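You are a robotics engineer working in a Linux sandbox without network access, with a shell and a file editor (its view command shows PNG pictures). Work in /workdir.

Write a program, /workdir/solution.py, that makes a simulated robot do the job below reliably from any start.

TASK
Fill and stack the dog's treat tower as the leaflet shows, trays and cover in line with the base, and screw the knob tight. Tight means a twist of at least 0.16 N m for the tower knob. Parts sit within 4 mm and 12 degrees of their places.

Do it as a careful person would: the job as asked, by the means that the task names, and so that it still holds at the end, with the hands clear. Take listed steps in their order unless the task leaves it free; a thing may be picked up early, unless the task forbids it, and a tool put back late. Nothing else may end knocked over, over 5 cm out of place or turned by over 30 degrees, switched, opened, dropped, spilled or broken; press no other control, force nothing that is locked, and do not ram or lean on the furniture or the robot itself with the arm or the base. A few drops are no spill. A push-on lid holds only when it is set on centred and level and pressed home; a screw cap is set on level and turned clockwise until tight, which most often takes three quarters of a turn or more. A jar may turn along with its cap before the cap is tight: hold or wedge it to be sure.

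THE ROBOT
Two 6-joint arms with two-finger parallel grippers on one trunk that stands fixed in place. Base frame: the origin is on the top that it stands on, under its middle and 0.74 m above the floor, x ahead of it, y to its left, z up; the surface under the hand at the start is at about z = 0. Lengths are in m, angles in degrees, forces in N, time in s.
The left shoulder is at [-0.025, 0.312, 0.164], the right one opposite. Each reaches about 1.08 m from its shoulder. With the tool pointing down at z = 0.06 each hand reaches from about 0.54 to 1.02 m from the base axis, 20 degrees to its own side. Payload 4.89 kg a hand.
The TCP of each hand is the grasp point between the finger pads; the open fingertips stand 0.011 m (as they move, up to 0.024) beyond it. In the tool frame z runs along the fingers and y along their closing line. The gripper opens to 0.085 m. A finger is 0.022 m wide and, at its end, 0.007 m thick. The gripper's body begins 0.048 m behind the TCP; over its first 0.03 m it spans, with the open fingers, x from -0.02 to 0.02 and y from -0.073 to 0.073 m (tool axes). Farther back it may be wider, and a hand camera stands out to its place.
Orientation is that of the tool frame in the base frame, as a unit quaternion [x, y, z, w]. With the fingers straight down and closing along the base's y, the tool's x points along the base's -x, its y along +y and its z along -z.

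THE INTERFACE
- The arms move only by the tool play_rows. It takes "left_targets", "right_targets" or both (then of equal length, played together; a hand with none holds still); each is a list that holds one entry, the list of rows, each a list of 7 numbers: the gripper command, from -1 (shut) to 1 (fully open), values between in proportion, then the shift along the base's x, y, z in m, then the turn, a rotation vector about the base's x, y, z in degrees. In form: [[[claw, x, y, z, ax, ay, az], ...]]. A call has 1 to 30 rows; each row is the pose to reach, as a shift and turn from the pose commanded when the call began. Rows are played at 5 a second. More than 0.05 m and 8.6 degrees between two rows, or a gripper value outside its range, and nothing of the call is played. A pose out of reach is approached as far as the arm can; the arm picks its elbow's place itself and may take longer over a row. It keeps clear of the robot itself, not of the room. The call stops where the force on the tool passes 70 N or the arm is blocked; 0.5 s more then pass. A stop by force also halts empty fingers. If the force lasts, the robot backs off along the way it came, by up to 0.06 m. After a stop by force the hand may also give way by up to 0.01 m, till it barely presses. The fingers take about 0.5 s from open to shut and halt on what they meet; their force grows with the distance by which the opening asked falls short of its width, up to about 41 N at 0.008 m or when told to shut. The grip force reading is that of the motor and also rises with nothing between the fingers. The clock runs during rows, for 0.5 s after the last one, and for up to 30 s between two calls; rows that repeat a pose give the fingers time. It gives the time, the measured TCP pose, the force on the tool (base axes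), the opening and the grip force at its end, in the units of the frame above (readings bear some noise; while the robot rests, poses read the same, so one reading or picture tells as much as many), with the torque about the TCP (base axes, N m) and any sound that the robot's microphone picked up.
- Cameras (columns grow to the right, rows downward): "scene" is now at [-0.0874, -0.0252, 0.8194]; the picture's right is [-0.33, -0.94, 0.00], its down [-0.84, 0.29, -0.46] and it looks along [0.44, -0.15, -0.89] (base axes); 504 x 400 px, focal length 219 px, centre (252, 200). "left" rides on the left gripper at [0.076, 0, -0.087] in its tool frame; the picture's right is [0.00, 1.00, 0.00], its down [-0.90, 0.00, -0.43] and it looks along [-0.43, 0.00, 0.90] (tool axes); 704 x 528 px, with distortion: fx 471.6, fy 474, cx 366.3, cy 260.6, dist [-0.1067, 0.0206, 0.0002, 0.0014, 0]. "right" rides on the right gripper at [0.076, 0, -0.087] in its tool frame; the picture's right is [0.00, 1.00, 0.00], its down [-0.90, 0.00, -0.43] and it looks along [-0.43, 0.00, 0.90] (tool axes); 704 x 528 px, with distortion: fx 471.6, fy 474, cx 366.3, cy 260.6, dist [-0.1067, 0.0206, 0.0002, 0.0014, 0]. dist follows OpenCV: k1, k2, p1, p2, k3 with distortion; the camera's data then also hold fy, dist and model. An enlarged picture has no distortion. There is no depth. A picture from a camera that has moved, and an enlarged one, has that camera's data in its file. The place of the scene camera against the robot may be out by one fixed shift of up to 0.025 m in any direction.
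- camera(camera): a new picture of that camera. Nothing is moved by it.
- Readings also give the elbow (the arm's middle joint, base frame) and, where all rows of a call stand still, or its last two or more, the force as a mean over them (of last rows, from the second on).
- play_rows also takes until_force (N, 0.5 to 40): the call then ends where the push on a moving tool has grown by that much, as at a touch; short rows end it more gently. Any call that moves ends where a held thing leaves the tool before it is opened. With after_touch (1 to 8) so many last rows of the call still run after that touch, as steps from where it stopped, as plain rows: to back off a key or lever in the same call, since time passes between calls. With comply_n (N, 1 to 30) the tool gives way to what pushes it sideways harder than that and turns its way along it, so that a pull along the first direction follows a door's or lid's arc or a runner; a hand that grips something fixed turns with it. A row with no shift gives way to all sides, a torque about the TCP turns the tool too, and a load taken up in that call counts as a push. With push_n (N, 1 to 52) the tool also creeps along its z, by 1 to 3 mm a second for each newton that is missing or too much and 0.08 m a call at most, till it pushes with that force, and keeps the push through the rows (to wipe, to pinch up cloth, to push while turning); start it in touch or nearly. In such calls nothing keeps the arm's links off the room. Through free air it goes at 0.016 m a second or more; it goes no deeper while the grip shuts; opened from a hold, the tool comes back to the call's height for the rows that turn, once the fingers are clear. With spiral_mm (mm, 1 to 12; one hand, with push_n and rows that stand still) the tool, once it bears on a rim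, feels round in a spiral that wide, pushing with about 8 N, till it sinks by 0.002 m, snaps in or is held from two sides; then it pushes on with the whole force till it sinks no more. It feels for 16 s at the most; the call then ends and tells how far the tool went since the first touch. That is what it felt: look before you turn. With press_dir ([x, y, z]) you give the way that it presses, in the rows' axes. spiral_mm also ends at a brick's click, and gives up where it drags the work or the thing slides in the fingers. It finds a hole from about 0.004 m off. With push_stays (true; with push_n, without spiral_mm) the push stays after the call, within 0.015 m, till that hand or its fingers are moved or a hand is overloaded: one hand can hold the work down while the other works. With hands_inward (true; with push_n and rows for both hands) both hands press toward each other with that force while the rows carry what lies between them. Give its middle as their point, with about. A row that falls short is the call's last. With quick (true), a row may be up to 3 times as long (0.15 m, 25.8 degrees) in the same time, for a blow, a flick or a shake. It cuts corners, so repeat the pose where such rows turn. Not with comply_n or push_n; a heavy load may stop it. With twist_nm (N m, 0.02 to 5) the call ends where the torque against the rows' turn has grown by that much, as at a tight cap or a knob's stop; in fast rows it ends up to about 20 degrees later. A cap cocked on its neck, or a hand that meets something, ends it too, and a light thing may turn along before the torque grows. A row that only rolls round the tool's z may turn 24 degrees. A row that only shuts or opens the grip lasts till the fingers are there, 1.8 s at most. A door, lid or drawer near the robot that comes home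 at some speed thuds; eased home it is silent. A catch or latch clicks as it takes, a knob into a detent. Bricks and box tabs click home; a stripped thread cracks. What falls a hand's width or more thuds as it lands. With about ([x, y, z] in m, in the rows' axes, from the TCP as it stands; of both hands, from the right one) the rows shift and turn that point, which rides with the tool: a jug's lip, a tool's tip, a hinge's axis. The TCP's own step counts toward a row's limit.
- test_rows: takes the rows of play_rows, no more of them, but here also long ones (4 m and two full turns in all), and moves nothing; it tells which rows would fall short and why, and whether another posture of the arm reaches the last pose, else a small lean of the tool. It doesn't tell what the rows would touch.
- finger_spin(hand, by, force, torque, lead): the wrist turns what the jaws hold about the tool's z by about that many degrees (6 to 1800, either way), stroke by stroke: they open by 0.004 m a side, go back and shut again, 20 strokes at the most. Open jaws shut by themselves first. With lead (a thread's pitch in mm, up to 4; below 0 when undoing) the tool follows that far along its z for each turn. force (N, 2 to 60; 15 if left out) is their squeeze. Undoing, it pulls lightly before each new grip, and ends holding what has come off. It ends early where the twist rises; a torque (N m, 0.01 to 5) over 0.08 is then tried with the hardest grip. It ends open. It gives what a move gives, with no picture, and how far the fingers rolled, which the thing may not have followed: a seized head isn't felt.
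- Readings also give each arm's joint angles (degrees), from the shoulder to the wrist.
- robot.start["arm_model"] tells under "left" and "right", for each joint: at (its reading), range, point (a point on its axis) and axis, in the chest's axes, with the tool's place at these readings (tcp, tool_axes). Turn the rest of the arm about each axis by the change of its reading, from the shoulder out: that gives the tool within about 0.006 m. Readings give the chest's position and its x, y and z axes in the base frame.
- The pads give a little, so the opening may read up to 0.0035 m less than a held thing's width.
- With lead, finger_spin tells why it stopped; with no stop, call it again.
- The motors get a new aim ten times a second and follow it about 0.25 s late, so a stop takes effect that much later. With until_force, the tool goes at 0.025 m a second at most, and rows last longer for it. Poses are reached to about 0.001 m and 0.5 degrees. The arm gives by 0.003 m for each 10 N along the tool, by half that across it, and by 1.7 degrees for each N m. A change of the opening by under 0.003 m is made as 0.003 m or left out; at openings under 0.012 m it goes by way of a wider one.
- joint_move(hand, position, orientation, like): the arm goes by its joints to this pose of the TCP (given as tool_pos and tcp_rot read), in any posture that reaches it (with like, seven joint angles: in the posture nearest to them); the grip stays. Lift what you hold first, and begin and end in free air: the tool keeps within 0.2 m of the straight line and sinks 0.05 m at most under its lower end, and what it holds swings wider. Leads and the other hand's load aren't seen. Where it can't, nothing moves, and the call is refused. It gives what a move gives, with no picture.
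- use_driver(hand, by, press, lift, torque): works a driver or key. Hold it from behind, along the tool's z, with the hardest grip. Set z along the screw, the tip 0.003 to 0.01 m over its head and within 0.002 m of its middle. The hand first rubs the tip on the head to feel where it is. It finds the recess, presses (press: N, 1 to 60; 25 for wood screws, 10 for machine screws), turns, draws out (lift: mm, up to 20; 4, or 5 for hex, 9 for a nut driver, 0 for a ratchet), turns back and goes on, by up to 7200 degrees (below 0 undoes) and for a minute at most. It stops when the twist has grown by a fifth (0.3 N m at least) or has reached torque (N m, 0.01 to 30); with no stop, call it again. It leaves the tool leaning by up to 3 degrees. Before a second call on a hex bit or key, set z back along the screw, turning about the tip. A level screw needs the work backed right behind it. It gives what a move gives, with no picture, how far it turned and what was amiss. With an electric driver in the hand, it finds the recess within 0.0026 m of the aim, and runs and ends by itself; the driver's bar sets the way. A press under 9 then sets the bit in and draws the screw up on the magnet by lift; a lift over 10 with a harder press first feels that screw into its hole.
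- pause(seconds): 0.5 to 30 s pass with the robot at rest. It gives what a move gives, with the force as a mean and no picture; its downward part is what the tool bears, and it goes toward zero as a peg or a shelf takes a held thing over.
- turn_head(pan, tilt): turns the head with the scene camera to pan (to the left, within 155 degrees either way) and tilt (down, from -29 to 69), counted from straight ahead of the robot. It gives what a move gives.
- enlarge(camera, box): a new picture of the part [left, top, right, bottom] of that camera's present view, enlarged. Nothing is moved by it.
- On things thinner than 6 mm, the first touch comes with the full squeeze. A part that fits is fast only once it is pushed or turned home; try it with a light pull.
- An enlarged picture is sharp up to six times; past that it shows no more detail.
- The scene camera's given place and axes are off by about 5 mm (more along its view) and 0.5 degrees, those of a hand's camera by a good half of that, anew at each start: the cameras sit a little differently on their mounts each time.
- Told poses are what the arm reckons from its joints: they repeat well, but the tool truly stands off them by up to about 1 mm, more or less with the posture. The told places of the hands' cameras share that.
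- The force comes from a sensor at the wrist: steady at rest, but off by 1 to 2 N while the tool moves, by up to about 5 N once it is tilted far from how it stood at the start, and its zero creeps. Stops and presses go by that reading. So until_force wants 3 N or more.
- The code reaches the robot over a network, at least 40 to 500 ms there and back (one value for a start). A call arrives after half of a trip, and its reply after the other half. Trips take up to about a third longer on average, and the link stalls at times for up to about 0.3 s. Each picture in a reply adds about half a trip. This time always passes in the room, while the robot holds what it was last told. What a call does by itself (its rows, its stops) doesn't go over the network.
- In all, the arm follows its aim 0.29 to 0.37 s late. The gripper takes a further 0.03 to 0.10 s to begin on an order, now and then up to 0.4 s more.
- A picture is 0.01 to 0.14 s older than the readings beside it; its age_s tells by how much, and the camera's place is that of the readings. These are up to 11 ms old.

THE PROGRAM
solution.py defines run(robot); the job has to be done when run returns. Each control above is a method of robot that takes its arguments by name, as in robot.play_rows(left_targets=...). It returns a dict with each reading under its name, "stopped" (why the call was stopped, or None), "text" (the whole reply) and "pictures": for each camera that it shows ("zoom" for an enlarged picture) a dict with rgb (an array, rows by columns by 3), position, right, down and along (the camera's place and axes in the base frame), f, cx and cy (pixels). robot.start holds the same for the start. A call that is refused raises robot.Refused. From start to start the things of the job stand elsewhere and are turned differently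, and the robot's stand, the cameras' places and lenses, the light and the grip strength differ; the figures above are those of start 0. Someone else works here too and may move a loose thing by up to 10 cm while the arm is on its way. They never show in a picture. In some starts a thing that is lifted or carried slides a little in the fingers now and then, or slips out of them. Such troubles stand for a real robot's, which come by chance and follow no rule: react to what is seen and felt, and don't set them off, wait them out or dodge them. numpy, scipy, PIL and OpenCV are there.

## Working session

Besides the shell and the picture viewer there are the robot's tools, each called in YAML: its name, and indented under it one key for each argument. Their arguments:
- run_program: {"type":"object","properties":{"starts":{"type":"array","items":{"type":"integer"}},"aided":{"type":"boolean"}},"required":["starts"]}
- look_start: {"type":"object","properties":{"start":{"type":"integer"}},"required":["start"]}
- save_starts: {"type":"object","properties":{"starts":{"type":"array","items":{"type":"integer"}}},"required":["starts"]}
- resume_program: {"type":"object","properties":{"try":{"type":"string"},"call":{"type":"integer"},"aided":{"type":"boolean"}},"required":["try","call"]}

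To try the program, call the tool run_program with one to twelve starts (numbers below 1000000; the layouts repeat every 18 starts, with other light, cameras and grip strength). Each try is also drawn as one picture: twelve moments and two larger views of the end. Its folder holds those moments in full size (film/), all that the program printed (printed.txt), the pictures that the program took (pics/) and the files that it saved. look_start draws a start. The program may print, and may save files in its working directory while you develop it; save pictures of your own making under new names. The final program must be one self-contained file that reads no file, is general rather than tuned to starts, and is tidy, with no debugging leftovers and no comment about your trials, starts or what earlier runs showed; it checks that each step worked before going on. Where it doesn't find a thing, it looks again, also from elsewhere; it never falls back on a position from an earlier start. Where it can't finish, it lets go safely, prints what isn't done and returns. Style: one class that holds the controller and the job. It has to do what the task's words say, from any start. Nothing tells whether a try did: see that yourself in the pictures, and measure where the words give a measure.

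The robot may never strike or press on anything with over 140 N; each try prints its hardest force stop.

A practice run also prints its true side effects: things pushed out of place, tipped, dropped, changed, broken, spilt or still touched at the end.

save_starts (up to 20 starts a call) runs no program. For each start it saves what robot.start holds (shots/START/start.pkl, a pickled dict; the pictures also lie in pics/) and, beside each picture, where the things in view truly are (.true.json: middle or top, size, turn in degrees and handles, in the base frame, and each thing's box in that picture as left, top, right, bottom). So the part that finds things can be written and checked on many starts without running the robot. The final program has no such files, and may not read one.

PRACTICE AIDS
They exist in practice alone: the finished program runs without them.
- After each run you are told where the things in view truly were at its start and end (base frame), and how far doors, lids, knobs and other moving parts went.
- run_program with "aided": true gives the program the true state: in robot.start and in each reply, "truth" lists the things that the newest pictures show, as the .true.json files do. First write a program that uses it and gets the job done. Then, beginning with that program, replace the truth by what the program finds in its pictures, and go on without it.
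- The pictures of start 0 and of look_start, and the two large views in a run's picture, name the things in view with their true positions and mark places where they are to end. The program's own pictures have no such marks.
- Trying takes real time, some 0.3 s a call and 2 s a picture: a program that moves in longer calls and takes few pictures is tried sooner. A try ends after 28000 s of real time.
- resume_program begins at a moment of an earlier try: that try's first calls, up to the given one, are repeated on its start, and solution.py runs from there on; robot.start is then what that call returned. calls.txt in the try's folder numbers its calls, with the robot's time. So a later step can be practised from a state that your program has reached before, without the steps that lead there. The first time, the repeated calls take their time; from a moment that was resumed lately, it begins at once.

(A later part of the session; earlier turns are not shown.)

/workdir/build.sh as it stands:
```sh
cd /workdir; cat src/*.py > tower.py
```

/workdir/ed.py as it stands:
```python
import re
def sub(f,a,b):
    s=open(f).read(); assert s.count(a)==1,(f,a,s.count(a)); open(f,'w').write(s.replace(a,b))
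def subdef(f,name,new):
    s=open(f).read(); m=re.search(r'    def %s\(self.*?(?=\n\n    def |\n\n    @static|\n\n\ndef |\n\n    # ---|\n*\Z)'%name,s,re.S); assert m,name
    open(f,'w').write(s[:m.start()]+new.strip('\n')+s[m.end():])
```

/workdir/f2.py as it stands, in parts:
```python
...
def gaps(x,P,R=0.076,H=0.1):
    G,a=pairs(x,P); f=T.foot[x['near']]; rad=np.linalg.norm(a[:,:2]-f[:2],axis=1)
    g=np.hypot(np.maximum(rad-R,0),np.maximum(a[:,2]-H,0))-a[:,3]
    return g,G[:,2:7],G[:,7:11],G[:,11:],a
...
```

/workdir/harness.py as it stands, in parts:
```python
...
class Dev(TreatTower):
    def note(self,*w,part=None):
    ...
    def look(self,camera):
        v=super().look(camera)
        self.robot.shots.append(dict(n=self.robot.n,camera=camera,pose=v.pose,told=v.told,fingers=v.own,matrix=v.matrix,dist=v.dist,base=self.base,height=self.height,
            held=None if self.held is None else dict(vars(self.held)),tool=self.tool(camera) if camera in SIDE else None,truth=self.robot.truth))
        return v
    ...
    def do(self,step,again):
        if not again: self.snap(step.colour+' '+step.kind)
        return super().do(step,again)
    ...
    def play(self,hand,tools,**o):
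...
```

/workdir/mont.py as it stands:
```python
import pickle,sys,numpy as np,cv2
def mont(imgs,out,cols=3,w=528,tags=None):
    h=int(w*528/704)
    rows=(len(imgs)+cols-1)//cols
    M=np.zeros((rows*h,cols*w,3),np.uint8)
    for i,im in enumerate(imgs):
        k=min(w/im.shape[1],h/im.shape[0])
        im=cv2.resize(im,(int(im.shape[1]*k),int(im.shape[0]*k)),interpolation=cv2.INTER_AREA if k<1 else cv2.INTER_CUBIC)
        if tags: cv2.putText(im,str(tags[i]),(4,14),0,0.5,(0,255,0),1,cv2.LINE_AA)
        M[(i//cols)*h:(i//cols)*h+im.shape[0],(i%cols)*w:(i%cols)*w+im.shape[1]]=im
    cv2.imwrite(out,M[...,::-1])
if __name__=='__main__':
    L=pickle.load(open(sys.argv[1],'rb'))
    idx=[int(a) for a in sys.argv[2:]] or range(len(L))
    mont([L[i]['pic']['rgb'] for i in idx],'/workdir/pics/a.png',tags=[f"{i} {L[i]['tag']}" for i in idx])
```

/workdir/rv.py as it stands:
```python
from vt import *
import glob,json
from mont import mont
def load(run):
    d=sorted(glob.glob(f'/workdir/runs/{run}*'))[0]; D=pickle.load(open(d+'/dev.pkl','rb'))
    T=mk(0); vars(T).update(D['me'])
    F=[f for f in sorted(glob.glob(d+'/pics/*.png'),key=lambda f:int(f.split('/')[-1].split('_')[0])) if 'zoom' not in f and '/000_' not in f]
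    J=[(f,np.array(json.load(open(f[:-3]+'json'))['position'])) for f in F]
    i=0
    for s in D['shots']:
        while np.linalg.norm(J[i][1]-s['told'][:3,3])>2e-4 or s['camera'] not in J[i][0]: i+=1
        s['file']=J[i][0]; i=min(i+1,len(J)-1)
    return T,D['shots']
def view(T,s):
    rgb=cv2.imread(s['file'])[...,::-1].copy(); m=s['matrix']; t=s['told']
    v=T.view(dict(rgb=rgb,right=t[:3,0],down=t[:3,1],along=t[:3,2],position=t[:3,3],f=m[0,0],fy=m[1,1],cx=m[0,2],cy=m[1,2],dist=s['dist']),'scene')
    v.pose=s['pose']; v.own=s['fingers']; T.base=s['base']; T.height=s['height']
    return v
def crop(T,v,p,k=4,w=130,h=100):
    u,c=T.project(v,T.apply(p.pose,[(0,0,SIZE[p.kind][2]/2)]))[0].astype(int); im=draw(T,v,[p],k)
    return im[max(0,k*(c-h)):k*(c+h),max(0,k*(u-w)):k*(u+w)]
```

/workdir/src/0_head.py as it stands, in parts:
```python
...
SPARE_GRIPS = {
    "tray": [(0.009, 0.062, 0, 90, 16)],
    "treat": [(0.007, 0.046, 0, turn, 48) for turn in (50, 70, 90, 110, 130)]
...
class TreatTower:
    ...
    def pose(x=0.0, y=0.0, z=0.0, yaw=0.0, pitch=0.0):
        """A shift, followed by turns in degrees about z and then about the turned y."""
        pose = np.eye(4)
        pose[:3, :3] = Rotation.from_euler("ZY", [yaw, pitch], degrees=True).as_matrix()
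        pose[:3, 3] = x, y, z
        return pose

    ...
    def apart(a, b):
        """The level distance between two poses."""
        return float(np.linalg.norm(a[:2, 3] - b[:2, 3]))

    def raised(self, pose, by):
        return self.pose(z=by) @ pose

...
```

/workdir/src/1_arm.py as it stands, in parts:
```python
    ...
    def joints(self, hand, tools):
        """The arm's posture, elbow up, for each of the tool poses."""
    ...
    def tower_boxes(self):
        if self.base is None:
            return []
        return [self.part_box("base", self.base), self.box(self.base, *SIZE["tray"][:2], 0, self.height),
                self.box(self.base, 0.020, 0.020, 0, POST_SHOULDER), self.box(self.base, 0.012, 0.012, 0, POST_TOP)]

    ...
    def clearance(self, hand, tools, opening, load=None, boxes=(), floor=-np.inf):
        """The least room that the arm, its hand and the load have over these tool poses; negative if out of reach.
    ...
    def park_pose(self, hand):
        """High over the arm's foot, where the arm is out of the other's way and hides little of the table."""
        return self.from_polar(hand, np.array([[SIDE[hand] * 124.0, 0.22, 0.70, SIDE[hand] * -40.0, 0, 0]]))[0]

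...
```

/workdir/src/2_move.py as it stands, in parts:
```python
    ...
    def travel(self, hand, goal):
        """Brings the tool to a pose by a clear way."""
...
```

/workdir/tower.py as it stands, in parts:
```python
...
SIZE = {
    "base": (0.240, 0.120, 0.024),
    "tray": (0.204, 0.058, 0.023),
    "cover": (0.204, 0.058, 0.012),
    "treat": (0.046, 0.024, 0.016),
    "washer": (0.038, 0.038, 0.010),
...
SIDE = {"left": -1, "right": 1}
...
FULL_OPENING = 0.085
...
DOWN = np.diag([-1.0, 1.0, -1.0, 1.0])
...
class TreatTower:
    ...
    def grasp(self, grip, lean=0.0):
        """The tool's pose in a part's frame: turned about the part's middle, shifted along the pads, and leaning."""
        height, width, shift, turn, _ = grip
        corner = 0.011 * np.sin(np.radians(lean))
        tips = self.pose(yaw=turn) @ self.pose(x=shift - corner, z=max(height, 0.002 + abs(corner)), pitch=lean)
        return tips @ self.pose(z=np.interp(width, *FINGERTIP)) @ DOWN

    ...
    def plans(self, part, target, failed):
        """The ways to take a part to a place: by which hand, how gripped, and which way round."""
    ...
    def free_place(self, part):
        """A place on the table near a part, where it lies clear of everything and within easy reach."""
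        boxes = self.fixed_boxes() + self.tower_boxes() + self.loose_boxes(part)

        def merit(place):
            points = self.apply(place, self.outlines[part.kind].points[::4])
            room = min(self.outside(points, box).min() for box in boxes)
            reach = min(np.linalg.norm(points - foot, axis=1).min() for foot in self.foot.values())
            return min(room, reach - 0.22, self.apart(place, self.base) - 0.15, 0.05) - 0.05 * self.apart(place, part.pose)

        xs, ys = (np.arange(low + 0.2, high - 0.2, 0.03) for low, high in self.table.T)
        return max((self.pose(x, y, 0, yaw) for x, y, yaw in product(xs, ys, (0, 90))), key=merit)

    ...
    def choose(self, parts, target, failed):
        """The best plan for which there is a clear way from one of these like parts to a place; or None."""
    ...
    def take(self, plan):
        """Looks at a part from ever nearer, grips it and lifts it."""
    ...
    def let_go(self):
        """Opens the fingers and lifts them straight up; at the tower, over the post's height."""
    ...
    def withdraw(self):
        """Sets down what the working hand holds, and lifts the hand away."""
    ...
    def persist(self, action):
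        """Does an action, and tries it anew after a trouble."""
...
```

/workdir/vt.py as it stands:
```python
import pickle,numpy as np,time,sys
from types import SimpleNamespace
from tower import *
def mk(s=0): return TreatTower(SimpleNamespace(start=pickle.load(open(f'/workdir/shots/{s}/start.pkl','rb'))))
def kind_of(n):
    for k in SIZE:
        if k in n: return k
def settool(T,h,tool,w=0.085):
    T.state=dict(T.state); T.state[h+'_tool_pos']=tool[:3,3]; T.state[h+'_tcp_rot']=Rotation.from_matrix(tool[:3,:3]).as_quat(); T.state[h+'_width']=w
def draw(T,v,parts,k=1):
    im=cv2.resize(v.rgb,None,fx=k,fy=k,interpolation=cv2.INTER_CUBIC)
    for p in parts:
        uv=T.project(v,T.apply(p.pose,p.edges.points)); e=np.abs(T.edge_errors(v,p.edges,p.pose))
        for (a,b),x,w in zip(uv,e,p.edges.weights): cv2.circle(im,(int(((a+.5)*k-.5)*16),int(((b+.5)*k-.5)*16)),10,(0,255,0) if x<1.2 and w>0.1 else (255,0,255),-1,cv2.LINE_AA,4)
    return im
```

```bash
cd /workdir && cat > p5.py <<'E'
from rv import *
import sys
np.set_printoptions(precision=0,suppress=True,linewidth=200)
T,S=load('028_start36'); T.held=None; T.hand='right'
for h in SIDE: T.rest[h]=T.park_pose(h)
p=[p for p in T.loose if p.colour=='purple'][0]
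for hand in SIDE:
  for turn in (0,180):
    for lean in (-32,-24,-16,0,16,24,32):
        t=p.pose@T.pose(yaw=turn)@T.grasp((0.009,0.062,0,90,16),lean); c=T.clearance(hand,t[None],0.076)
        print(hand,turn,lean,t[:3,2]*100,t[:3,0]*100,'%.1f'%(c*1e3),T.gaps[:8]*1e3 if c>-1 else ('roll',T.joints(hand,t[None]).roll))
E
python3 p5.py
```

```text
left 0 -32 [-53.   6. -85.] [ 84. -10. -53.] -1000.0 ('roll', array([126.]))
left 0 -24 [-40.   5. -91.] [ 91. -10. -41.] -1000.0 ('roll', array([122.]))
left 0 -16 [-27.   3. -96.] [ 96. -11. -28.] 13.9 [ 14. 250. 111.  inf  71.  72. 384. 472.]
left 0 0 [   0.   -0. -100.] [ 99. -11.   0.] -14.1 [-14. 250.  96.  inf  74.  75. 442. 475.]
left 0 16 [ 27.  -3. -96.] [ 96. -11.  28.] -42.0 [-42. 252.  79.  inf  71.  72. 500. 476.]
left 0 24 [ 40.  -5. -91.] [ 91. -10.  41.] -68.0 [-68. 253.  70.  inf  66.  68. 528. 477.]
left 0 32 [ 53.  -6. -85.] [ 84. -10.  53.] -92.0 [-92. 254.  61.  inf  57.  62. 554. 478.]
left 180 -32 [ 53.  -6. -85.] [-84.  10. -53.] -95.3 [-95. 254.  61.  inf  41.  62. 554. 478.]
left 180 -24 [ 40.  -5. -91.] [-91.  10. -41.] -92.7 [-93. 253.  70.  inf  58.  68. 528. 477.]
left 180 -16 [ 27.  -3. -96.] [-96.  11. -28.] -80.1 [-80. 252.  79.  inf  71.  72. 500. 476.]
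left 180 0 [   0.   -0. -100.] [-99.  11.  -0.] -46.0 [-46. 250.  96.  inf  74.  75. 442. 475.]
left 180 16 [-27.   3. -96.] [-96.  11.  28.] -14.4 [-14. 250. 111.  inf  71.  72. 384. 472.]
left 180 24 [-40.   5. -91.] [-91.  10.  41.] -1000.0 ('roll', array([-58.]))
left 180 32 [-53.   6. -85.] [-84.  10.  53.] -1000.0 ('roll', array([-54.]))
right 0 -32 [-53.   6. -85.] [ 84. -10. -53.] 38.0 [388.  38.  77.  inf  41.  62. 417. 421.]
right 0 -24 [-40.   5. -91.] [ 91. -10. -41.] 13.4 [349.  13.  80.  inf  58.  68. 451. 442.]
right 0 -16 [-27.   3. -96.] [ 96. -11. -28.] -1000.0 ('roll', array([137.]))
right 0 0 [   0.   -0. -100.] [ 99. -11.   0.] -1000.0 ('roll', array([104.]))
right 0 16 [ 27.  -3. -96.] [ 96. -11.  28.] -1000.0 ('roll', array([75.]))
right 0 24 [ 40.  -5. -91.] [ 91. -10.  41.] -1000.0 ('roll', array([64.]))
right 0 32 [ 53.  -6. -85.] [ 84. -10.  53.] -1000.0 ('roll', array([26.]))
right 180 -32 [ 53.  -6. -85.] [-84.  10. -53.] -1000.0 ('roll', array([-154.]))
right 180 -24 [ 40.  -5. -91.] [-91.  10. -41.] -1000.0 ('roll', array([-116.]))
right 180 -16 [ 27.  -3. -96.] [-96.  11. -28.] -1000.0 ('roll', array([-105.]))
right 180 0 [   0.   -0. -100.] [-99.  11.  -0.] -1000.0 ('roll', array([-76.]))
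right 180 16 [-27.   3. -96.] [-96.  11.  28.] -1000.0 ('roll', array([-43.]))
right 180 24 [-40.   5. -91.] [-91.  10.  41.] -3.4 [349.  -3.  73.  inf  66.  68. 451. 442.]
right 180 32 [-53.   6. -85.] [-84.  10.  53.] 14.8 [388.  15.  71.  inf  57.  62. 417. 421.]
```

```bash
cd /workdir && cat > e.py <<'E'
from ed import *
H,A,M,S,F,D,J=['src/%s.py'%n for n in('0_head','1_arm','2_move','3_see','4_find','5_handle','6_job')]
sub(H,'"tray": [(0.009, 0.062, 0, 90, 16)],','"tray": [(0.011, 0.062, 0, 90, 32)],')
sub(D,'''            reach = min(np.linalg.norm(points - foot, axis=1).min() for foot in self.foot.values())
            return min(room, reach - 0.22, self.apart(place, self.base) - 0.15, 0.05) - 0.05 * self.apart(place, part.pose)
''','''            reaches = np.linalg.norm(points[:, None] - list(self.foot.values()), axis=2)
            room = min(room, reaches.min() - 0.22, 0.85 - reaches.max(), self.apart(place, self.base) - 0.15, 0.05)
            return room - 0.05 * self.apart(place, part.pose)
''')
sub(D,'where it lies clear of everything and within easy reach.','where it lies clear of everything and both hands reach it.')
E
python3 e.py && ./build.sh && cat > p5.py <<'E'
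from rv import *
import sys
np.set_printoptions(precision=0,suppress=True,linewidth=200)
T,S=load('028_start36'); T.held=None; T.hand='right'
for h in SIDE: T.rest[h]=T.park_pose(h)
T.note=lambda *w,part=None: print('   ',*[tuple(round(float(y),3) if not isinstance(y,str) else y for y in x) if isinstance(x,tuple) else x for x in w])
p=[p for p in T.loose if p.colour=='purple'][0]
pl=T.choose([p],T.free_place(p),[]); T.clearance(pl.hand,(pl.source@pl.grasp)[None],pl.opening); print(T.gaps*1e3)
for pl in sorted(T.plans(p,T.free_place(p),[]),key=lambda p:-p.merit)[:8]: print(round(pl.merit,2),pl.info)
E
python3 p5.py
```

```text
    plan purple tray ('right', 0.0, -32.0, 0.02, 0.016, 90.0) [155. 120.   0.]
[385.  39.  77.  inf  43.  64. 417. 421. 227. 219. 194. 157. 275.]
3.75 ('right', 0, -32, 0.02, 0.016, 90)
3.39 ('right', 0, -24, 0.014767041875810093, 0.016, 90)
3.25 ('right', 0, -32, 0.020000000000000004, 0.016, 90)
3.14 ('right', 0, 32, 0.01381737063110219, 0.016, 90)
2.95 ('right', 0, -32, 0.02, 0.016, 90)
2.89 ('right', 0, -24, 0.014767041875810093, 0.016, 90)
2.87 ('right', 0, -24, 0.014767041875810093, 0.012535408931793467, 90)
2.64 ('right', 0, 32, 0.013817370631102194, 0.016, 90)
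```

```bash
cd /workdir && cat > exp3.py <<'E'
import sys; sys.path.insert(0,'/workdir')
import harness
from harness import *
def build(T):
    R=T.robot; S=int(os.getcwd().split('start')[-1]); rnd=np.random.default_rng(S)
    steps=T.todo; trays=[s for s in steps if s.kind=='tray']
    for st in trays[:1+S%3]:
        T.height=st.place[2,3]+SIZE['tray'][2]; T.persist(lambda again:T.do(st,again))
    for i,part in enumerate([p for p in T.loose if p.kind=='treat']):
        try:
            mode=['table','top','plate','tray'][(i+S)%4]
            if mode=='table': site=T.free_place(part); z=rnd.uniform(0.06,0.17)
            elif mode=='top': site=T.base@T.pose(rnd.choice([-1,1])*rnd.uniform(0.035,0.1),rnd.uniform(-.02,.02)); z=0.17
            elif mode=='plate': site=T.base@T.pose(rnd.uniform(-0.1,0.1),rnd.choice([-1,1])*rnd.uniform(.03,.06)); z=0.17
            else:
                c=[p for p in T.loose if p.kind in('tray','cover') and min(np.linalg.norm(p.pose[:3,3]-f) for f in T.foot.values())>0.27]
                site=c[rnd.integers(len(c))].pose@T.pose(rnd.uniform(-0.1,0.1),rnd.uniform(-.03,.03)); z=rnd.uniform(0.08,0.17)
            site=T.pose(*site[:2,3],z,rnd.uniform(0,360))
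            plan=T.choose([part],T.raised(site,-z+0.15),[])
            if plan is None: continue
            T.take(plan); h=T.hand
            goal=T.raised(plan.target,z-0.15)@plan.grasp; a=rnd.uniform(0,6.28); d=T.pose(0.02*np.cos(a),0.02*np.sin(a))
            T.travel(h,np.linalg.inv(d)@goal); T.opening[h]=0.04; T.held=None
            T.play(h,[goal,d@goal]); T.let_go()
            tools=[T.pose(*site[:2,3],0.213,yaw)@DOWN for yaw in range(0,360,30)]
            tools=[t for t in tools if T.clearance(h,t[None],FULL_OPENING,boxes=T.tower_boxes())>0.014]
            tools.sort(key=lambda t:T.joints(h,t[None]).roll[0]); T.opening[h]=FULL_OPENING; ns=[]
            for t in (tools[len(tools)//6],tools[len(tools)//2],tools[-1-len(tools)//6]):
                T.travel(h,t); T.look(h); ns.append(R.n)
            ts=[t for t in R.truth if part.colour+' bone' in t['name']]
            t=min(ts,key=lambda t:np.linalg.norm(site[:2,3]-t['centre'][:2])) if ts else None
            T.note('DROPPED',repr(dict(mode=mode,colour=part.colour,site=[float(x) for x in site[:3,3]],ns=ns,height=float(T.height),truth=t)))
        except (T.Trouble,R.Refused) as e:
            T.note('TROUBLE',e); T.withdraw()
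    T.todo=[]
harness.Dev.build=build
E
cp exp3.py solution.py
```

```text
(no output)
```

run_program:
  starts: [63,64,65,66,67,68,69,70,71,72]
  aided: true

```text
start 63: the program ran to its end; ended at 650 s after 279 calls; force stops 0; side effects: none; picture: runs/029_start63/film.png
truly, at the start (base frame, m): tower base middle [0.296, 0.036, 0.077], turned -82.0 degrees; blue swing tray middle [0.353, -0.215, 0.012], turned 98.0 degrees; beige bone treat middle [0.447, -0.407, 0.008], turned -153.0 degrees; beige bone treat middle [0.135, -0.123, 0.008], turned 91.0 degrees; yellow swing tray middle [0.12, 0.021, 0.012], turned 88.0 degrees; purple swing tray middle [0.262, -0.239, 0.012], turned -90.0 degrees; green bone treat middle [0.44, -0.342, 0.008], turned 131.0 degrees; green bone treat middle [0.445, 0.182, 0.008], turned 1.0 degrees; teal swing tray middle [0.283, 0.26, 0.012], turned 4.0 degrees; brown bone treat middle [0.606, -0.17, 0.008], turned -11.0 degrees; brown bone treat middle [0.515, -0.181, 0.008], turned 150.0 degrees; orange tower cover middle [0.439, 0.334, 0.006], turned -87.0 degrees; thick washer middle [0.14, 0.332, 0.005], turned -2.0 degrees; tower knob middle [0.429, -0.029, 0.014], turned -107.0 degrees; leaflet middle [0.637, 0.138, 0.133], turned -100.0 degrees
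truly, at the end (base frame, m): tower base middle [0.234, 0.078, 0.077], turned -83.0 degrees; blue swing tray middle [0.234, 0.078, 0.036], turned 97.0 degrees; beige bone treat middle [0.208, -0.037, 0.032], turned 174.0 degrees; beige bone treat middle [0.438, 0.39, 0.02], turned 72.0 degrees; yellow swing tray middle [0.12, 0.021, 0.012], turned 88.0 degrees; red bone treat middle [0.341, -0.264, 0.008], turned -85.0 degrees; red bone treat middle [0.311, 0.202, 0.012], turned 100.0 degrees; purple swing tray middle [0.262, -0.239, 0.012], turned -90.0 degrees; green bone treat middle [0.413, -0.278, 0.008], turned 112.0 degrees; green bone treat middle [0.343, 0.112, 0.008], turned 159.0 degrees; teal swing tray middle [0.283, 0.26, 0.012], turned 4.0 degrees; brown bone treat middle [0.376, 0.367, 0.008], turned -86.0 degrees; brown bone treat middle [0.236, 0.031, 0.047], turned 102.0 degrees; orange tower cover middle [0.439, 0.334, 0.006], turned -87.0 degrees; thick washer middle [0.14, 0.332, 0.005], turned -2.0 degrees; tower knob middle [0.429, -0.029, 0.014], turned -107.0 degrees
The tower is filled and stacked, and its knob is tight.

start 64: the program ran to its end; ended at 592 s after 267 calls; force stops 0; side effects: none; picture: runs/029_start64/film.png
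truly, at the start (base frame, m): tower base middle [0.219, -0.095, 0.077], turned -166.0 degrees; blue swing tray middle [0.438, -0.332, 0.012], turned -98.0 degrees; beige bone treat middle [0.344, -0.593, 0.008], turned 49.0 degrees; beige bone treat middle [0.522, -0.078, 0.008], turned 178.0 degrees; yellow swing tray middle [0.124, 0.172, 0.012], turned -90.0 degrees; red bone treat middle [0.453, -0.154, 0.008], turned -66.0 degrees; red bone treat middle [0.468, -0.538, 0.008], turned -65.0 degrees; purple swing tray middle [0.219, -0.448, 0.012], turned -108.0 degrees; green bone treat middle [0.585, -0.566, 0.008], turned 32.0 degrees; green bone treat middle [0.525, -0.206, 0.008], turned -66.0 degrees; teal swing tray middle [0.292, 0.119, 0.012], turned -83.0 degrees; brown bone treat middle [0.309, -0.253, 0.008], turned 37.0 degrees; brown bone treat middle [0.525, -0.433, 0.008], turned 178.0 degrees; orange tower cover middle [0.484, 0.217, 0.006], turned -40.0 degrees; thick washer middle [0.438, -0.07, 0.005], turned -179.0 degrees; tower knob middle [0.237, -0.257, 0.014], turned -52.0 degrees
truly, at the end (base frame, m): tower base middle [0.219, -0.095, 0.077], turned -166.0 degrees; blue swing tray middle [0.219, -0.095, 0.036], turned -166.0 degrees; beige bone treat middle [0.367, -0.286, 0.008], turned 5.0 degrees; beige bone treat middle [0.127, -0.113, 0.078], turned -170.0 degrees; yellow swing tray middle [0.219, -0.095, 0.059], turned -166.0 degrees; red bone treat middle [0.363, -0.028, 0.012], turned -120.0 degrees; red bone treat middle [0.064, -0.102, 0.012], turned 114.0 degrees; purple swing tray middle [0.219, -0.448, 0.012], turned -108.0 degrees; green bone treat middle [0.413, -0.278, 0.008], turned 22.0 degrees; green bone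 treat middle [0.487, 0.149, 0.008], turned -5.0 degrees; teal swing tray middle [0.292, 0.119, 0.012], turned -83.0 degrees; brown bone treat middle [0.236, -0.209, 0.008], turned -136.0 degrees; brown bone treat middle [0.278, 0.218, 0.031], turned 167.0 degrees; orange tower cover middle [0.484, 0.217, 0.006], turned -40.0 degrees; thick washer middle [0.438, -0.07, 0.005], turned -179.0 degrees; tower knob middle [0.237, -0.257, 0.014], turned -52.0 degrees
The tower is filled and stacked, and its knob is tight.

start 65: the program ran to its end; ended at 691 s after 289 calls; force stops 0; side effects: none; picture: runs/029_start65/film.png
truly, at the start (base frame, m): tower base middle [0.185, 0.103, 0.077], turned -180.0 degrees; blue swing tray middle [0.382, -0.204, 0.012], turned -85.0 degrees; beige bone treat middle [0.65, -0.225, 0.008], turned -117.0 degrees; beige bone treat middle [0.441, 0.249, 0.008], turned 70.0 degrees; yellow swing tray middle [0.19, 0.298, 0.012], turned -166.0 degrees; red bone treat middle [0.472, -0.198, 0.008], turned -166.0 degrees; red bone treat middle [0.411, -0.383, 0.008], turned 19.0 degrees; purple swing tray middle [0.268, -0.254, 0.012], turned -89.0 degrees; green bone treat middle [0.115, -0.26, 0.008], turned 159.0 degrees; green bone treat middle [0.491, -0.063, 0.008], turned 83.0 degrees; teal swing tray middle [0.356, 0.333, 0.012], turned -87.0 degrees; brown bone treat middle [0.663, -0.311, 0.008], turned 120.0 degrees; brown bone treat middle [0.236, -0.051, 0.008], turned -131.0 degrees; orange tower cover middle [0.511, 0.42, 0.006], turned -155.0 degrees; thick washer middle [0.3, -0.007, 0.005], turned 168.0 degrees; tower knob middle [0.419, -0.049, 0.014], turned -139.0 degrees
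truly, at the end (base frame, m): tower base middle [0.185, 0.103, 0.077], turned -180.0 degrees; blue swing tray middle [0.185, 0.102, 0.036], turned -180.0 degrees; beige bone treat middle [0.098, 0.098, 0.101], turned -94.0 degrees; beige bone treat middle [0.217, 0.046, 0.032], turned 23.0 degrees; yellow swing tray middle [0.185, 0.103, 0.059], turned 179.0 degrees; red bone treat middle [0.152, -0.02, 0.008], turned 48.0 degrees; red bone treat middle [0.387, -0.31, 0.008], turned 47.0 degrees; purple swing tray middle [0.184, 0.103, 0.082], turned -180.0 degrees; green bone treat middle [0.403, 0.342, 0.008], turned -133.0 degrees; green bone treat middle [-0.006, 0.105, 0.008], turned 145.0 degrees; teal swing tray middle [0.356, 0.333, 0.012], turned -87.0 degrees; brown bone treat middle [0.524, -0.177, 0.008], turned 77.0 degrees; brown bone treat middle [0.477, 0.346, 0.012], turned 178.0 degrees; orange tower cover middle [0.51, 0.42, 0.006], turned -155.0 degrees; thick washer middle [0.3, -0.007, 0.005], turned 168.0 degrees; tower knob middle [0.419, -0.049, 0.014], turned -139.0 degrees
The tower is filled and stacked, and its knob is tight.

start 66: the program ran to its end; ended at 526 s after 234 calls; force stops 0; side effects: none; picture: runs/029_start66/film.png
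truly, at the start (base frame, m): tower base middle [0.246, 0.156, 0.077], turned -128.0 degrees; blue swing tray middle [0.399, -0.16, 0.012], turned -90.0 degrees; beige bone treat middle [0.599, -0.267, 0.008], turned 98.0 degrees; beige bone treat middle [0.263, -0.022, 0.008], turned 96.0 degrees; yellow swing tray middle [0.201, 0.461, 0.012], turned 103.0 degrees; red bone treat middle [0.495, -0.265, 0.008], turned -57.0 degrees; red bone treat middle [0.35, -0.318, 0.008], turned 7.0 degrees; purple swing tray middle [0.199, -0.211, 0.012], turned 36.0 degrees; green bone treat middle [0.506, -0.013, 0.008], turned 65.0 degrees; green bone treat middle [0.421, 0.011, 0.008], turned 3.0 degrees; teal swing tray middle [0.335, 0.45, 0.012], turned -104.0 degrees; brown bone treat middle [0.563, -0.113, 0.008], turned 69.0 degrees; brown bone treat middle [0.542, -0.192, 0.008], turned 34.0 degrees; orange tower cover middle [0.494, 0.413, 0.006], turned -91.0 degrees; thick washer middle [0.491, 0.144, 0.005], turned -6.0 degrees; tower knob middle [0.323, -0.067, 0.014], turned 163.0 degrees
truly, at the end (base frame, m): tower base middle [0.246, 0.156, 0.077], turned -128.0 degrees; blue swing tray middle [0.245, 0.156, 0.036], turned -128.0 degrees; beige bone treat middle [0.482, 0.496, 0.02], turned 175.0 degrees; beige bone treat middle [0.386, 0.275, 0.008], turned -113.0 degrees; yellow swing tray middle [0.201, 0.461, 0.012], turned 103.0 degrees; red bone treat middle [0.463, -0.191, 0.008], turned -50.0 degrees; red bone treat middle [0.198, 0.248, 0.008], turned -143.0 degrees; purple swing tray middle [0.199, -0.211, 0.012], turned 36.0 degrees; green bone treat middle [0.439, -0.083, 0.008], turned 10.0 degrees; green bone treat middle [0.292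, 0.149, 0.036], turned 57.0 degrees; teal swing tray middle [0.335, 0.45, 0.012], turned -104.0 degrees; brown bone treat middle [0.437, 0.446, 0.008], turned -26.0 degrees; brown bone treat middle [0.561, -0.224, 0.008], turned 79.0 degrees; orange tower cover middle [0.494, 0.413, 0.006], turned -91.0 degrees; thick washer middle [0.491, 0.144, 0.005], turned -6.0 degrees; tower knob middle [0.323, -0.067, 0.014], turned 163.0 degrees
The tower is filled and stacked, and its knob is tight.

start 67: the program ran to its end; ended at 595 s after 262 calls; force stops 0; side effects: none; picture: runs/029_start67/film.png
truly, at the start (base frame, m): tower base middle [0.316, -0.051, 0.077], turned -97.0 degrees; blue swing tray middle [0.36, -0.34, 0.012], turned -93.0 degrees; beige bone treat middle [0.47, -0.214, 0.008], turned 68.0 degrees; beige bone treat middle [0.443, -0.12, 0.008], turned 24.0 degrees; yellow swing tray middle [0.145, 0.197, 0.012], turned -162.0 degrees; red bone treat middle [0.456, -0.047, 0.008], turned -31.0 degrees; red bone treat middle [0.415, -0.49, 0.008], turned -115.0 degrees; purple swing tray middle [0.116, -0.185, 0.012], turned 117.0 degrees; green bone treat middle [0.46, -0.317, 0.008], turned 96.0 degrees; green bone treat middle [0.53, -0.344, 0.008], turned -177.0 degrees; teal swing tray middle [0.326, 0.337, 0.012], turned 94.0 degrees; brown bone treat middle [0.481, -0.43, 0.008], turned -147.0 degrees; brown bone treat middle [0.62, -0.398, 0.008], turned 115.0 degrees; orange tower cover middle [0.455, 0.204, 0.006], turned 76.0 degrees; thick washer middle [0.487, 0.027, 0.005], turned -153.0 degrees; tower knob middle [0.259, -0.249, 0.014], turned 26.0 degrees
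truly, at the end (base frame, m): tower base middle [0.316, -0.05, 0.077], turned -97.0 degrees; blue swing tray middle [0.316, -0.05, 0.036], turned -97.0 degrees; beige bone treat middle [0.408, 0.282, 0.008], turned -162.0 degrees; beige bone treat middle [0.302, -0.108, 0.072], turned -7.0 degrees; yellow swing tray middle [0.315, -0.05, 0.059], turned -97.0 degrees; red bone treat middle [0.456, -0.044, 0.008], turned -46.0 degrees; red bone treat middle [0.45, 0.051, 0.008], turned -12.0 degrees; purple swing tray middle [0.116, -0.185, 0.012], turned 117.0 degrees; green bone treat middle [0.161, 0.031, 0.008], turned 171.0 degrees; green bone treat middle [0.454, -0.221, 0.008], turned 129.0 degrees; teal swing tray middle [0.326, 0.337, 0.012], turned 94.0 degrees; brown bone treat middle [0.205, -0.138, 0.008], turned -146.0 degrees; brown bone treat middle [0.518, -0.254, 0.008], turned 74.0 degrees; orange tower cover middle [0.455, 0.204, 0.006], turned 76.0 degrees; thick washer middle [0.487, 0.027, 0.005], turned -153.0 degrees; tower knob middle [0.259, -0.249, 0.014], turned 26.0 degrees
The tower is filled and stacked, and its knob is tight.

start 68: the program ran to its end; ended at 758 s after 313 calls; force stops 0; side effects: none; picture: runs/029_start68/film.png
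truly, at the start (base frame, m): tower base middle [0.267, -0.051, 0.077], turned -1.0 degrees; blue swing tray middle [0.35, -0.311, 0.012], turned -86.0 degrees; beige bone treat middle [0.456, -0.38, 0.008], turned 158.0 degrees; beige bone treat middle [0.32, 0.055, 0.008], turned 10.0 degrees; yellow swing tray middle [0.135, 0.18, 0.012], turned 131.0 degrees; red bone treat middle [0.468, -0.245, 0.008], turned -98.0 degrees; red bone treat middle [0.469, -0.504, 0.008], turned 167.0 degrees; purple swing tray middle [0.139, -0.254, 0.012], turned 125.0 degrees; green bone treat middle [0.492, -0.322, 0.008], turned 86.0 degrees; teal swing tray middle [0.307, 0.243, 0.012], turned -76.0 degrees; brown bone treat middle [0.412, -0.164, 0.008], turned 152.0 degrees; brown bone treat middle [0.476, -0.115, 0.008], turned -99.0 degrees; orange tower cover middle [0.599, 0.25, 0.006], turned -56.0 degrees; thick washer middle [0.489, 0.013, 0.005], turned -65.0 degrees; tower knob middle [0.439, 0.095, 0.014], turned 140.0 degrees; leaflet middle [0.678, -0.113, 0.133], turned -86.0 degrees
truly, at the end (base frame, m): tower base middle [0.267, -0.051, 0.077], turned -1.0 degrees; blue swing tray middle [0.268, -0.051, 0.036], turned -1.0 degrees; beige bone treat middle [0.348, -0.261, 0.008], turned 137.0 degrees; beige bone treat middle [0.451, -0.027, 0.008], turned 166.0 degrees; yellow swing tray middle [0.267, -0.051, 0.059], turned 179.0 degrees; red bone treat middle [0.516, -0.262, 0.008], turned -23.0 degrees; red bone treat middle [0.156, -0.193, 0.008], turned 108.0 degrees; purple swing tray middle [0.268, -0.05, 0.082], turned 179.0 degrees; green bone treat middle [0.351, 0.264, 0.008], turned 151.0 degrees; green bone treat middle [0.279, -0.004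, 0.032], turned 101.0 degrees; teal swing tray middle [0.307, 0.242, 0.012], turned -76.0 degrees; brown bone treat middle [0.334, -0.044, 0.095], turned 75.0 degrees; brown bone treat middle [0.305, 0.277, 0.031], turned -72.0 degrees; orange tower cover middle [0.599, 0.25, 0.006], turned -56.0 degrees; thick washer middle [0.489, 0.013, 0.005], turned -65.0 degrees; tower knob middle [0.439, 0.095, 0.014], turned 140.0 degrees
The tower is filled and stacked, and its knob is tight.

start 69: the program ran to its end; ended at 576 s after 241 calls; force stops 0; side effects: none; picture: runs/029_start69/film.png
truly, at the start (base frame, m): tower base middle [0.199, 0.011, 0.077], turned 177.0 degrees; blue swing tray middle [0.431, -0.317, 0.012], turned -116.0 degrees; beige bone treat middle [0.416, -0.056, 0.008], turned -82.0 degrees; beige bone treat middle [0.403, 0.025, 0.008], turned -45.0 degrees; yellow swing tray middle [0.167, 0.224, 0.012], turned 151.0 degrees; red bone treat middle [0.588, -0.322, 0.008], turned 151.0 degrees; red bone treat middle [0.535, -0.285, 0.008], turned 90.0 degrees; purple swing tray middle [0.251, -0.326, 0.012], turned -83.0 degrees; green bone treat middle [0.527, -0.468, 0.008], turned -108.0 degrees; green bone treat middle [0.503, 0.128, 0.008], turned -179.0 degrees; teal swing tray middle [0.332, 0.263, 0.012], turned -98.0 degrees; brown bone treat middle [0.13, -0.209, 0.008], turned -171.0 degrees; brown bone treat middle [0.236, -0.16, 0.008], turned -89.0 degrees; orange tower cover middle [0.56, 0.247, 0.006], turned -3.0 degrees; thick washer middle [0.51, -0.028, 0.005], turned -4.0 degrees; tower knob middle [0.486, -0.145, 0.014], turned 120.0 degrees
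truly, at the end (base frame, m): tower base middle [0.199, 0.011, 0.077], turned 177.0 degrees; blue swing tray middle [0.199, 0.011, 0.036], turned 177.0 degrees; beige bone treat middle [0.21, 0.049, 0.032], turned -12.0 degrees; beige bone treat middle [0.15, 0.02, 0.049], turned -75.0 degrees; yellow swing tray middle [0.167, 0.224, 0.012], turned 151.0 degrees; red bone treat middle [0.461, 0.203, 0.008], turned 31.0 degrees; red bone treat middle [0.476, -0.269, 0.008], turned 160.0 degrees; purple swing tray middle [0.251, -0.326, 0.012], turned -83.0 degrees; green bone treat middle [0.573, 0.263, 0.02], turned -163.0 degrees; green bone treat middle [0.488, 0.171, 0.008], turned 115.0 degrees; teal swing tray middle [0.332, 0.263, 0.012], turned -98.0 degrees; brown bone treat middle [0.348, -0.118, 0.008], turned -48.0 degrees; brown bone treat middle [0.339, -0.003, 0.02], turned -174.0 degrees; orange tower cover middle [0.56, 0.247, 0.006], turned -3.0 degrees; thick washer middle [0.51, -0.028, 0.005], turned -4.0 degrees; tower knob middle [0.486, -0.145, 0.014], turned 120.0 degrees
The tower is filled and stacked, and its knob is tight.

start 70: the program ran to its end; ended at 698 s after 291 calls; force stops 0; side effects: none; picture: runs/029_start70/film.png
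truly, at the start (base frame, m): tower base middle [0.209, 0.036, 0.077], turned -70.0 degrees; blue swing tray middle [0.261, -0.425, 0.012], turned -97.0 degrees; beige bone treat middle [0.389, 0.006, 0.008], turned 150.0 degrees; beige bone treat middle [0.487, 0.054, 0.008], turned -126.0 degrees; yellow swing tray middle [0.047, 0.262, 0.012], turned -4.0 degrees; red bone treat middle [0.576, -0.393, 0.008], turned -130.0 degrees; red bone treat middle [0.232, -0.192, 0.008], turned -170.0 degrees; purple swing tray middle [0.095, -0.219, 0.012], turned -76.0 degrees; green bone treat middle [0.458, -0.403, 0.008], turned 73.0 degrees; green bone treat middle [0.348, -0.061, 0.008], turned 92.0 degrees; teal swing tray middle [0.277, 0.323, 0.012], turned -71.0 degrees; brown bone treat middle [0.363, -0.3, 0.008], turned -142.0 degrees; brown bone treat middle [0.542, -0.26, 0.008], turned -3.0 degrees; orange tower cover middle [0.441, 0.243, 0.006], turned 106.0 degrees; thick washer middle [0.396, 0.092, 0.005], turned -143.0 degrees; tower knob middle [0.421, -0.149, 0.014], turned -58.0 degrees
truly, at the end (base frame, m): tower base middle [0.122, 0.053, 0.077], turned -72.0 degrees; blue swing tray middle [0.123, 0.053, 0.036], turned -73.0 degrees; beige bone treat middle [0.463, 0.208, 0.02], turned 102.0 degrees; beige bone treat middle [0.0, 0.083, 0.008], turned -18.0 degrees; yellow swing tray middle [0.123, 0.053, 0.059], turned 108.0 degrees; red bone treat middle [0.027, 0.092, 0.028], turned -3.0 degrees; red bone treat middle [0.14, -0.006, 0.063], turned -80.0 degrees; purple swing tray middle [0.095, -0.219, 0.012], turned -76.0 degrees; green bone treat middle [0.464, -0.248, 0.019], turned 40.0 degrees; green bone treat middle [0.45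, 0.22, 0.036], turned 123.0 degrees; teal swing tray middle [0.277, 0.323, 0.012], turned -71.0 degrees; brown bone treat middle [0.099, 0.107, 0.071], turned 146.0 degrees; brown bone treat middle [0.446, -0.258, 0.008], turned -62.0 degrees; orange tower cover middle [0.441, 0.243, 0.006], turned 106.0 degrees; thick washer middle [0.396, 0.092, 0.005], turned -143.0 degrees; tower knob middle [0.421, -0.149, 0.014], turned -58.0 degrees
The tower is filled and stacked, and its knob is tight.

start 71: the program ran to its end; ended at 693 s after 284 calls; force stops 0; side effects: none; picture: runs/029_start71/film.png
truly, at the start (base frame, m): tower base middle [0.282, 0.071, 0.077], turned -125.0 degrees; blue swing tray middle [0.354, -0.241, 0.012], turned -93.0 degrees; beige bone treat middle [0.437, -0.161, 0.008], turned 180.0 degrees; beige bone treat middle [0.465, -0.103, 0.008], turned -94.0 degrees; yellow swing tray middle [0.193, 0.292, 0.012], turned 8.0 degrees; red bone treat middle [0.451, 0.018, 0.008], turned 107.0 degrees; red bone treat middle [0.094, -0.212, 0.008], turned -67.0 degrees; purple swing tray middle [0.264, -0.217, 0.012], turned -89.0 degrees; green bone treat middle [0.093, -0.136, 0.008], turned -37.0 degrees; green bone treat middle [0.536, -0.103, 0.008], turned 168.0 degrees; teal swing tray middle [0.378, 0.327, 0.012], turned -92.0 degrees; brown bone treat middle [0.564, -0.224, 0.008], turned -5.0 degrees; brown bone treat middle [0.448, 0.191, 0.008], turned -123.0 degrees; orange tower cover middle [0.559, 0.391, 0.006], turned 18.0 degrees; thick washer middle [0.519, 0.184, 0.005], turned -109.0 degrees; tower knob middle [0.444, 0.115, 0.014], turned -115.0 degrees
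truly, at the end (base frame, m): tower base middle [0.282, 0.071, 0.077], turned -125.0 degrees; blue swing tray middle [0.282, 0.07, 0.036], turned -125.0 degrees; beige bone treat middle [0.441, -0.206, 0.008], turned -123.0 degrees; beige bone treat middle [0.435, 0.078, 0.012], turned 174.0 degrees; yellow swing tray middle [0.283, 0.071, 0.059], turned 56.0 degrees; red bone treat middle [0.381, 0.201, 0.008], turned 65.0 degrees; red bone treat middle [0.306, 0.033, 0.032], turned 43.0 degrees; purple swing tray middle [0.282, 0.071, 0.082], turned -124.0 degrees; green bone treat middle [0.122, -0.092, 0.008], turned -32.0 degrees; green bone treat middle [0.53, 0.4, 0.02], turned -70.0 degrees; teal swing tray middle [0.378, 0.327, 0.012], turned -92.0 degrees; brown bone treat middle [0.518, 0.333, 0.014], turned 81.0 degrees; brown bone treat middle [0.25, 0.036, 0.101], turned -58.0 degrees; orange tower cover middle [0.559, 0.391, 0.006], turned 18.0 degrees; thick washer middle [0.519, 0.184, 0.005], turned -109.0 degrees; tower knob middle [0.444, 0.115, 0.014], turned -115.0 degrees
The tower is filled and stacked, and its knob is tight.

start 72: the program ran to its end; ended at 536 s after 247 calls; force stops 0; side effects: none; picture: runs/029_start72/film.png
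truly, at the start (base frame, m): tower base middle [0.237, -0.122, 0.077], turned 38.0 degrees; blue swing tray middle [0.336, -0.509, 0.012], turned -95.0 degrees; beige bone treat middle [0.495, -0.429, 0.008], turned 167.0 degrees; beige bone treat middle [0.438, -0.026, 0.008], turned -168.0 degrees; yellow swing tray middle [0.195, 0.089, 0.012], turned 164.0 degrees; red bone treat middle [0.279, -0.29, 0.008], turned -108.0 degrees; red bone treat middle [0.599, -0.484, 0.008], turned -99.0 degrees; green bone treat middle [0.503, -0.504, 0.008], turned -29.0 degrees; green bone treat middle [0.428, -0.662, 0.008], turned 93.0 degrees; teal swing tray middle [0.355, 0.148, 0.012], turned -93.0 degrees; brown bone treat middle [0.491, -0.122, 0.008], turned -142.0 degrees; brown bone treat middle [0.503, -0.288, 0.008], turned 66.0 degrees; orange tower cover middle [0.451, 0.17, 0.006], turned -96.0 degrees; thick washer middle [0.521, -0.053, 0.005], turned -7.0 degrees; tower knob middle [0.417, -0.196, 0.014], turned -111.0 degrees; leaflet middle [0.683, -0.11, 0.133], turned -91.0 degrees
truly, at the end (base frame, m): tower base middle [0.237, -0.122, 0.077], turned 38.0 degrees; blue swing tray middle [0.236, -0.122, 0.036], turned -142.0 degrees; beige bone treat middle [0.338, -0.303, 0.008], turned 163.0 degrees; beige bone treat middle [0.109, -0.218, 0.012], turned -77.0 degrees; yellow swing tray middle [0.195, 0.089, 0.012], turned 164.0 degrees; red bone treat middle [0.335, -0.28, 0.019], turned -122.0 degrees; red bone treat middle [0.491, 0.136, 0.012], turned -72.0 degrees; purple swing tray middle [0.196, -0.453, 0.012], turned -97.0 degrees; green bone treat middle [0.252, -0.206, 0.021], turned -45.0 degrees; green bone treat middle [0.317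, -0.224, 0.012], turned -34.0 degrees; teal swing tray middle [0.355, 0.148, 0.012], turned -93.0 degrees; brown bone treat middle [0.219, -0.07, 0.036], turned -163.0 degrees; brown bone treat middle [0.207, 0.082, 0.031], turned 139.0 degrees; orange tower cover middle [0.451, 0.17, 0.006], turned -96.0 degrees; thick washer middle [0.521, -0.053, 0.005], turned -7.0 degrees; tower knob middle [0.417, -0.196, 0.014], turned -111.0 degrees
The tower is filled and stacked, and its knob is tight.
```

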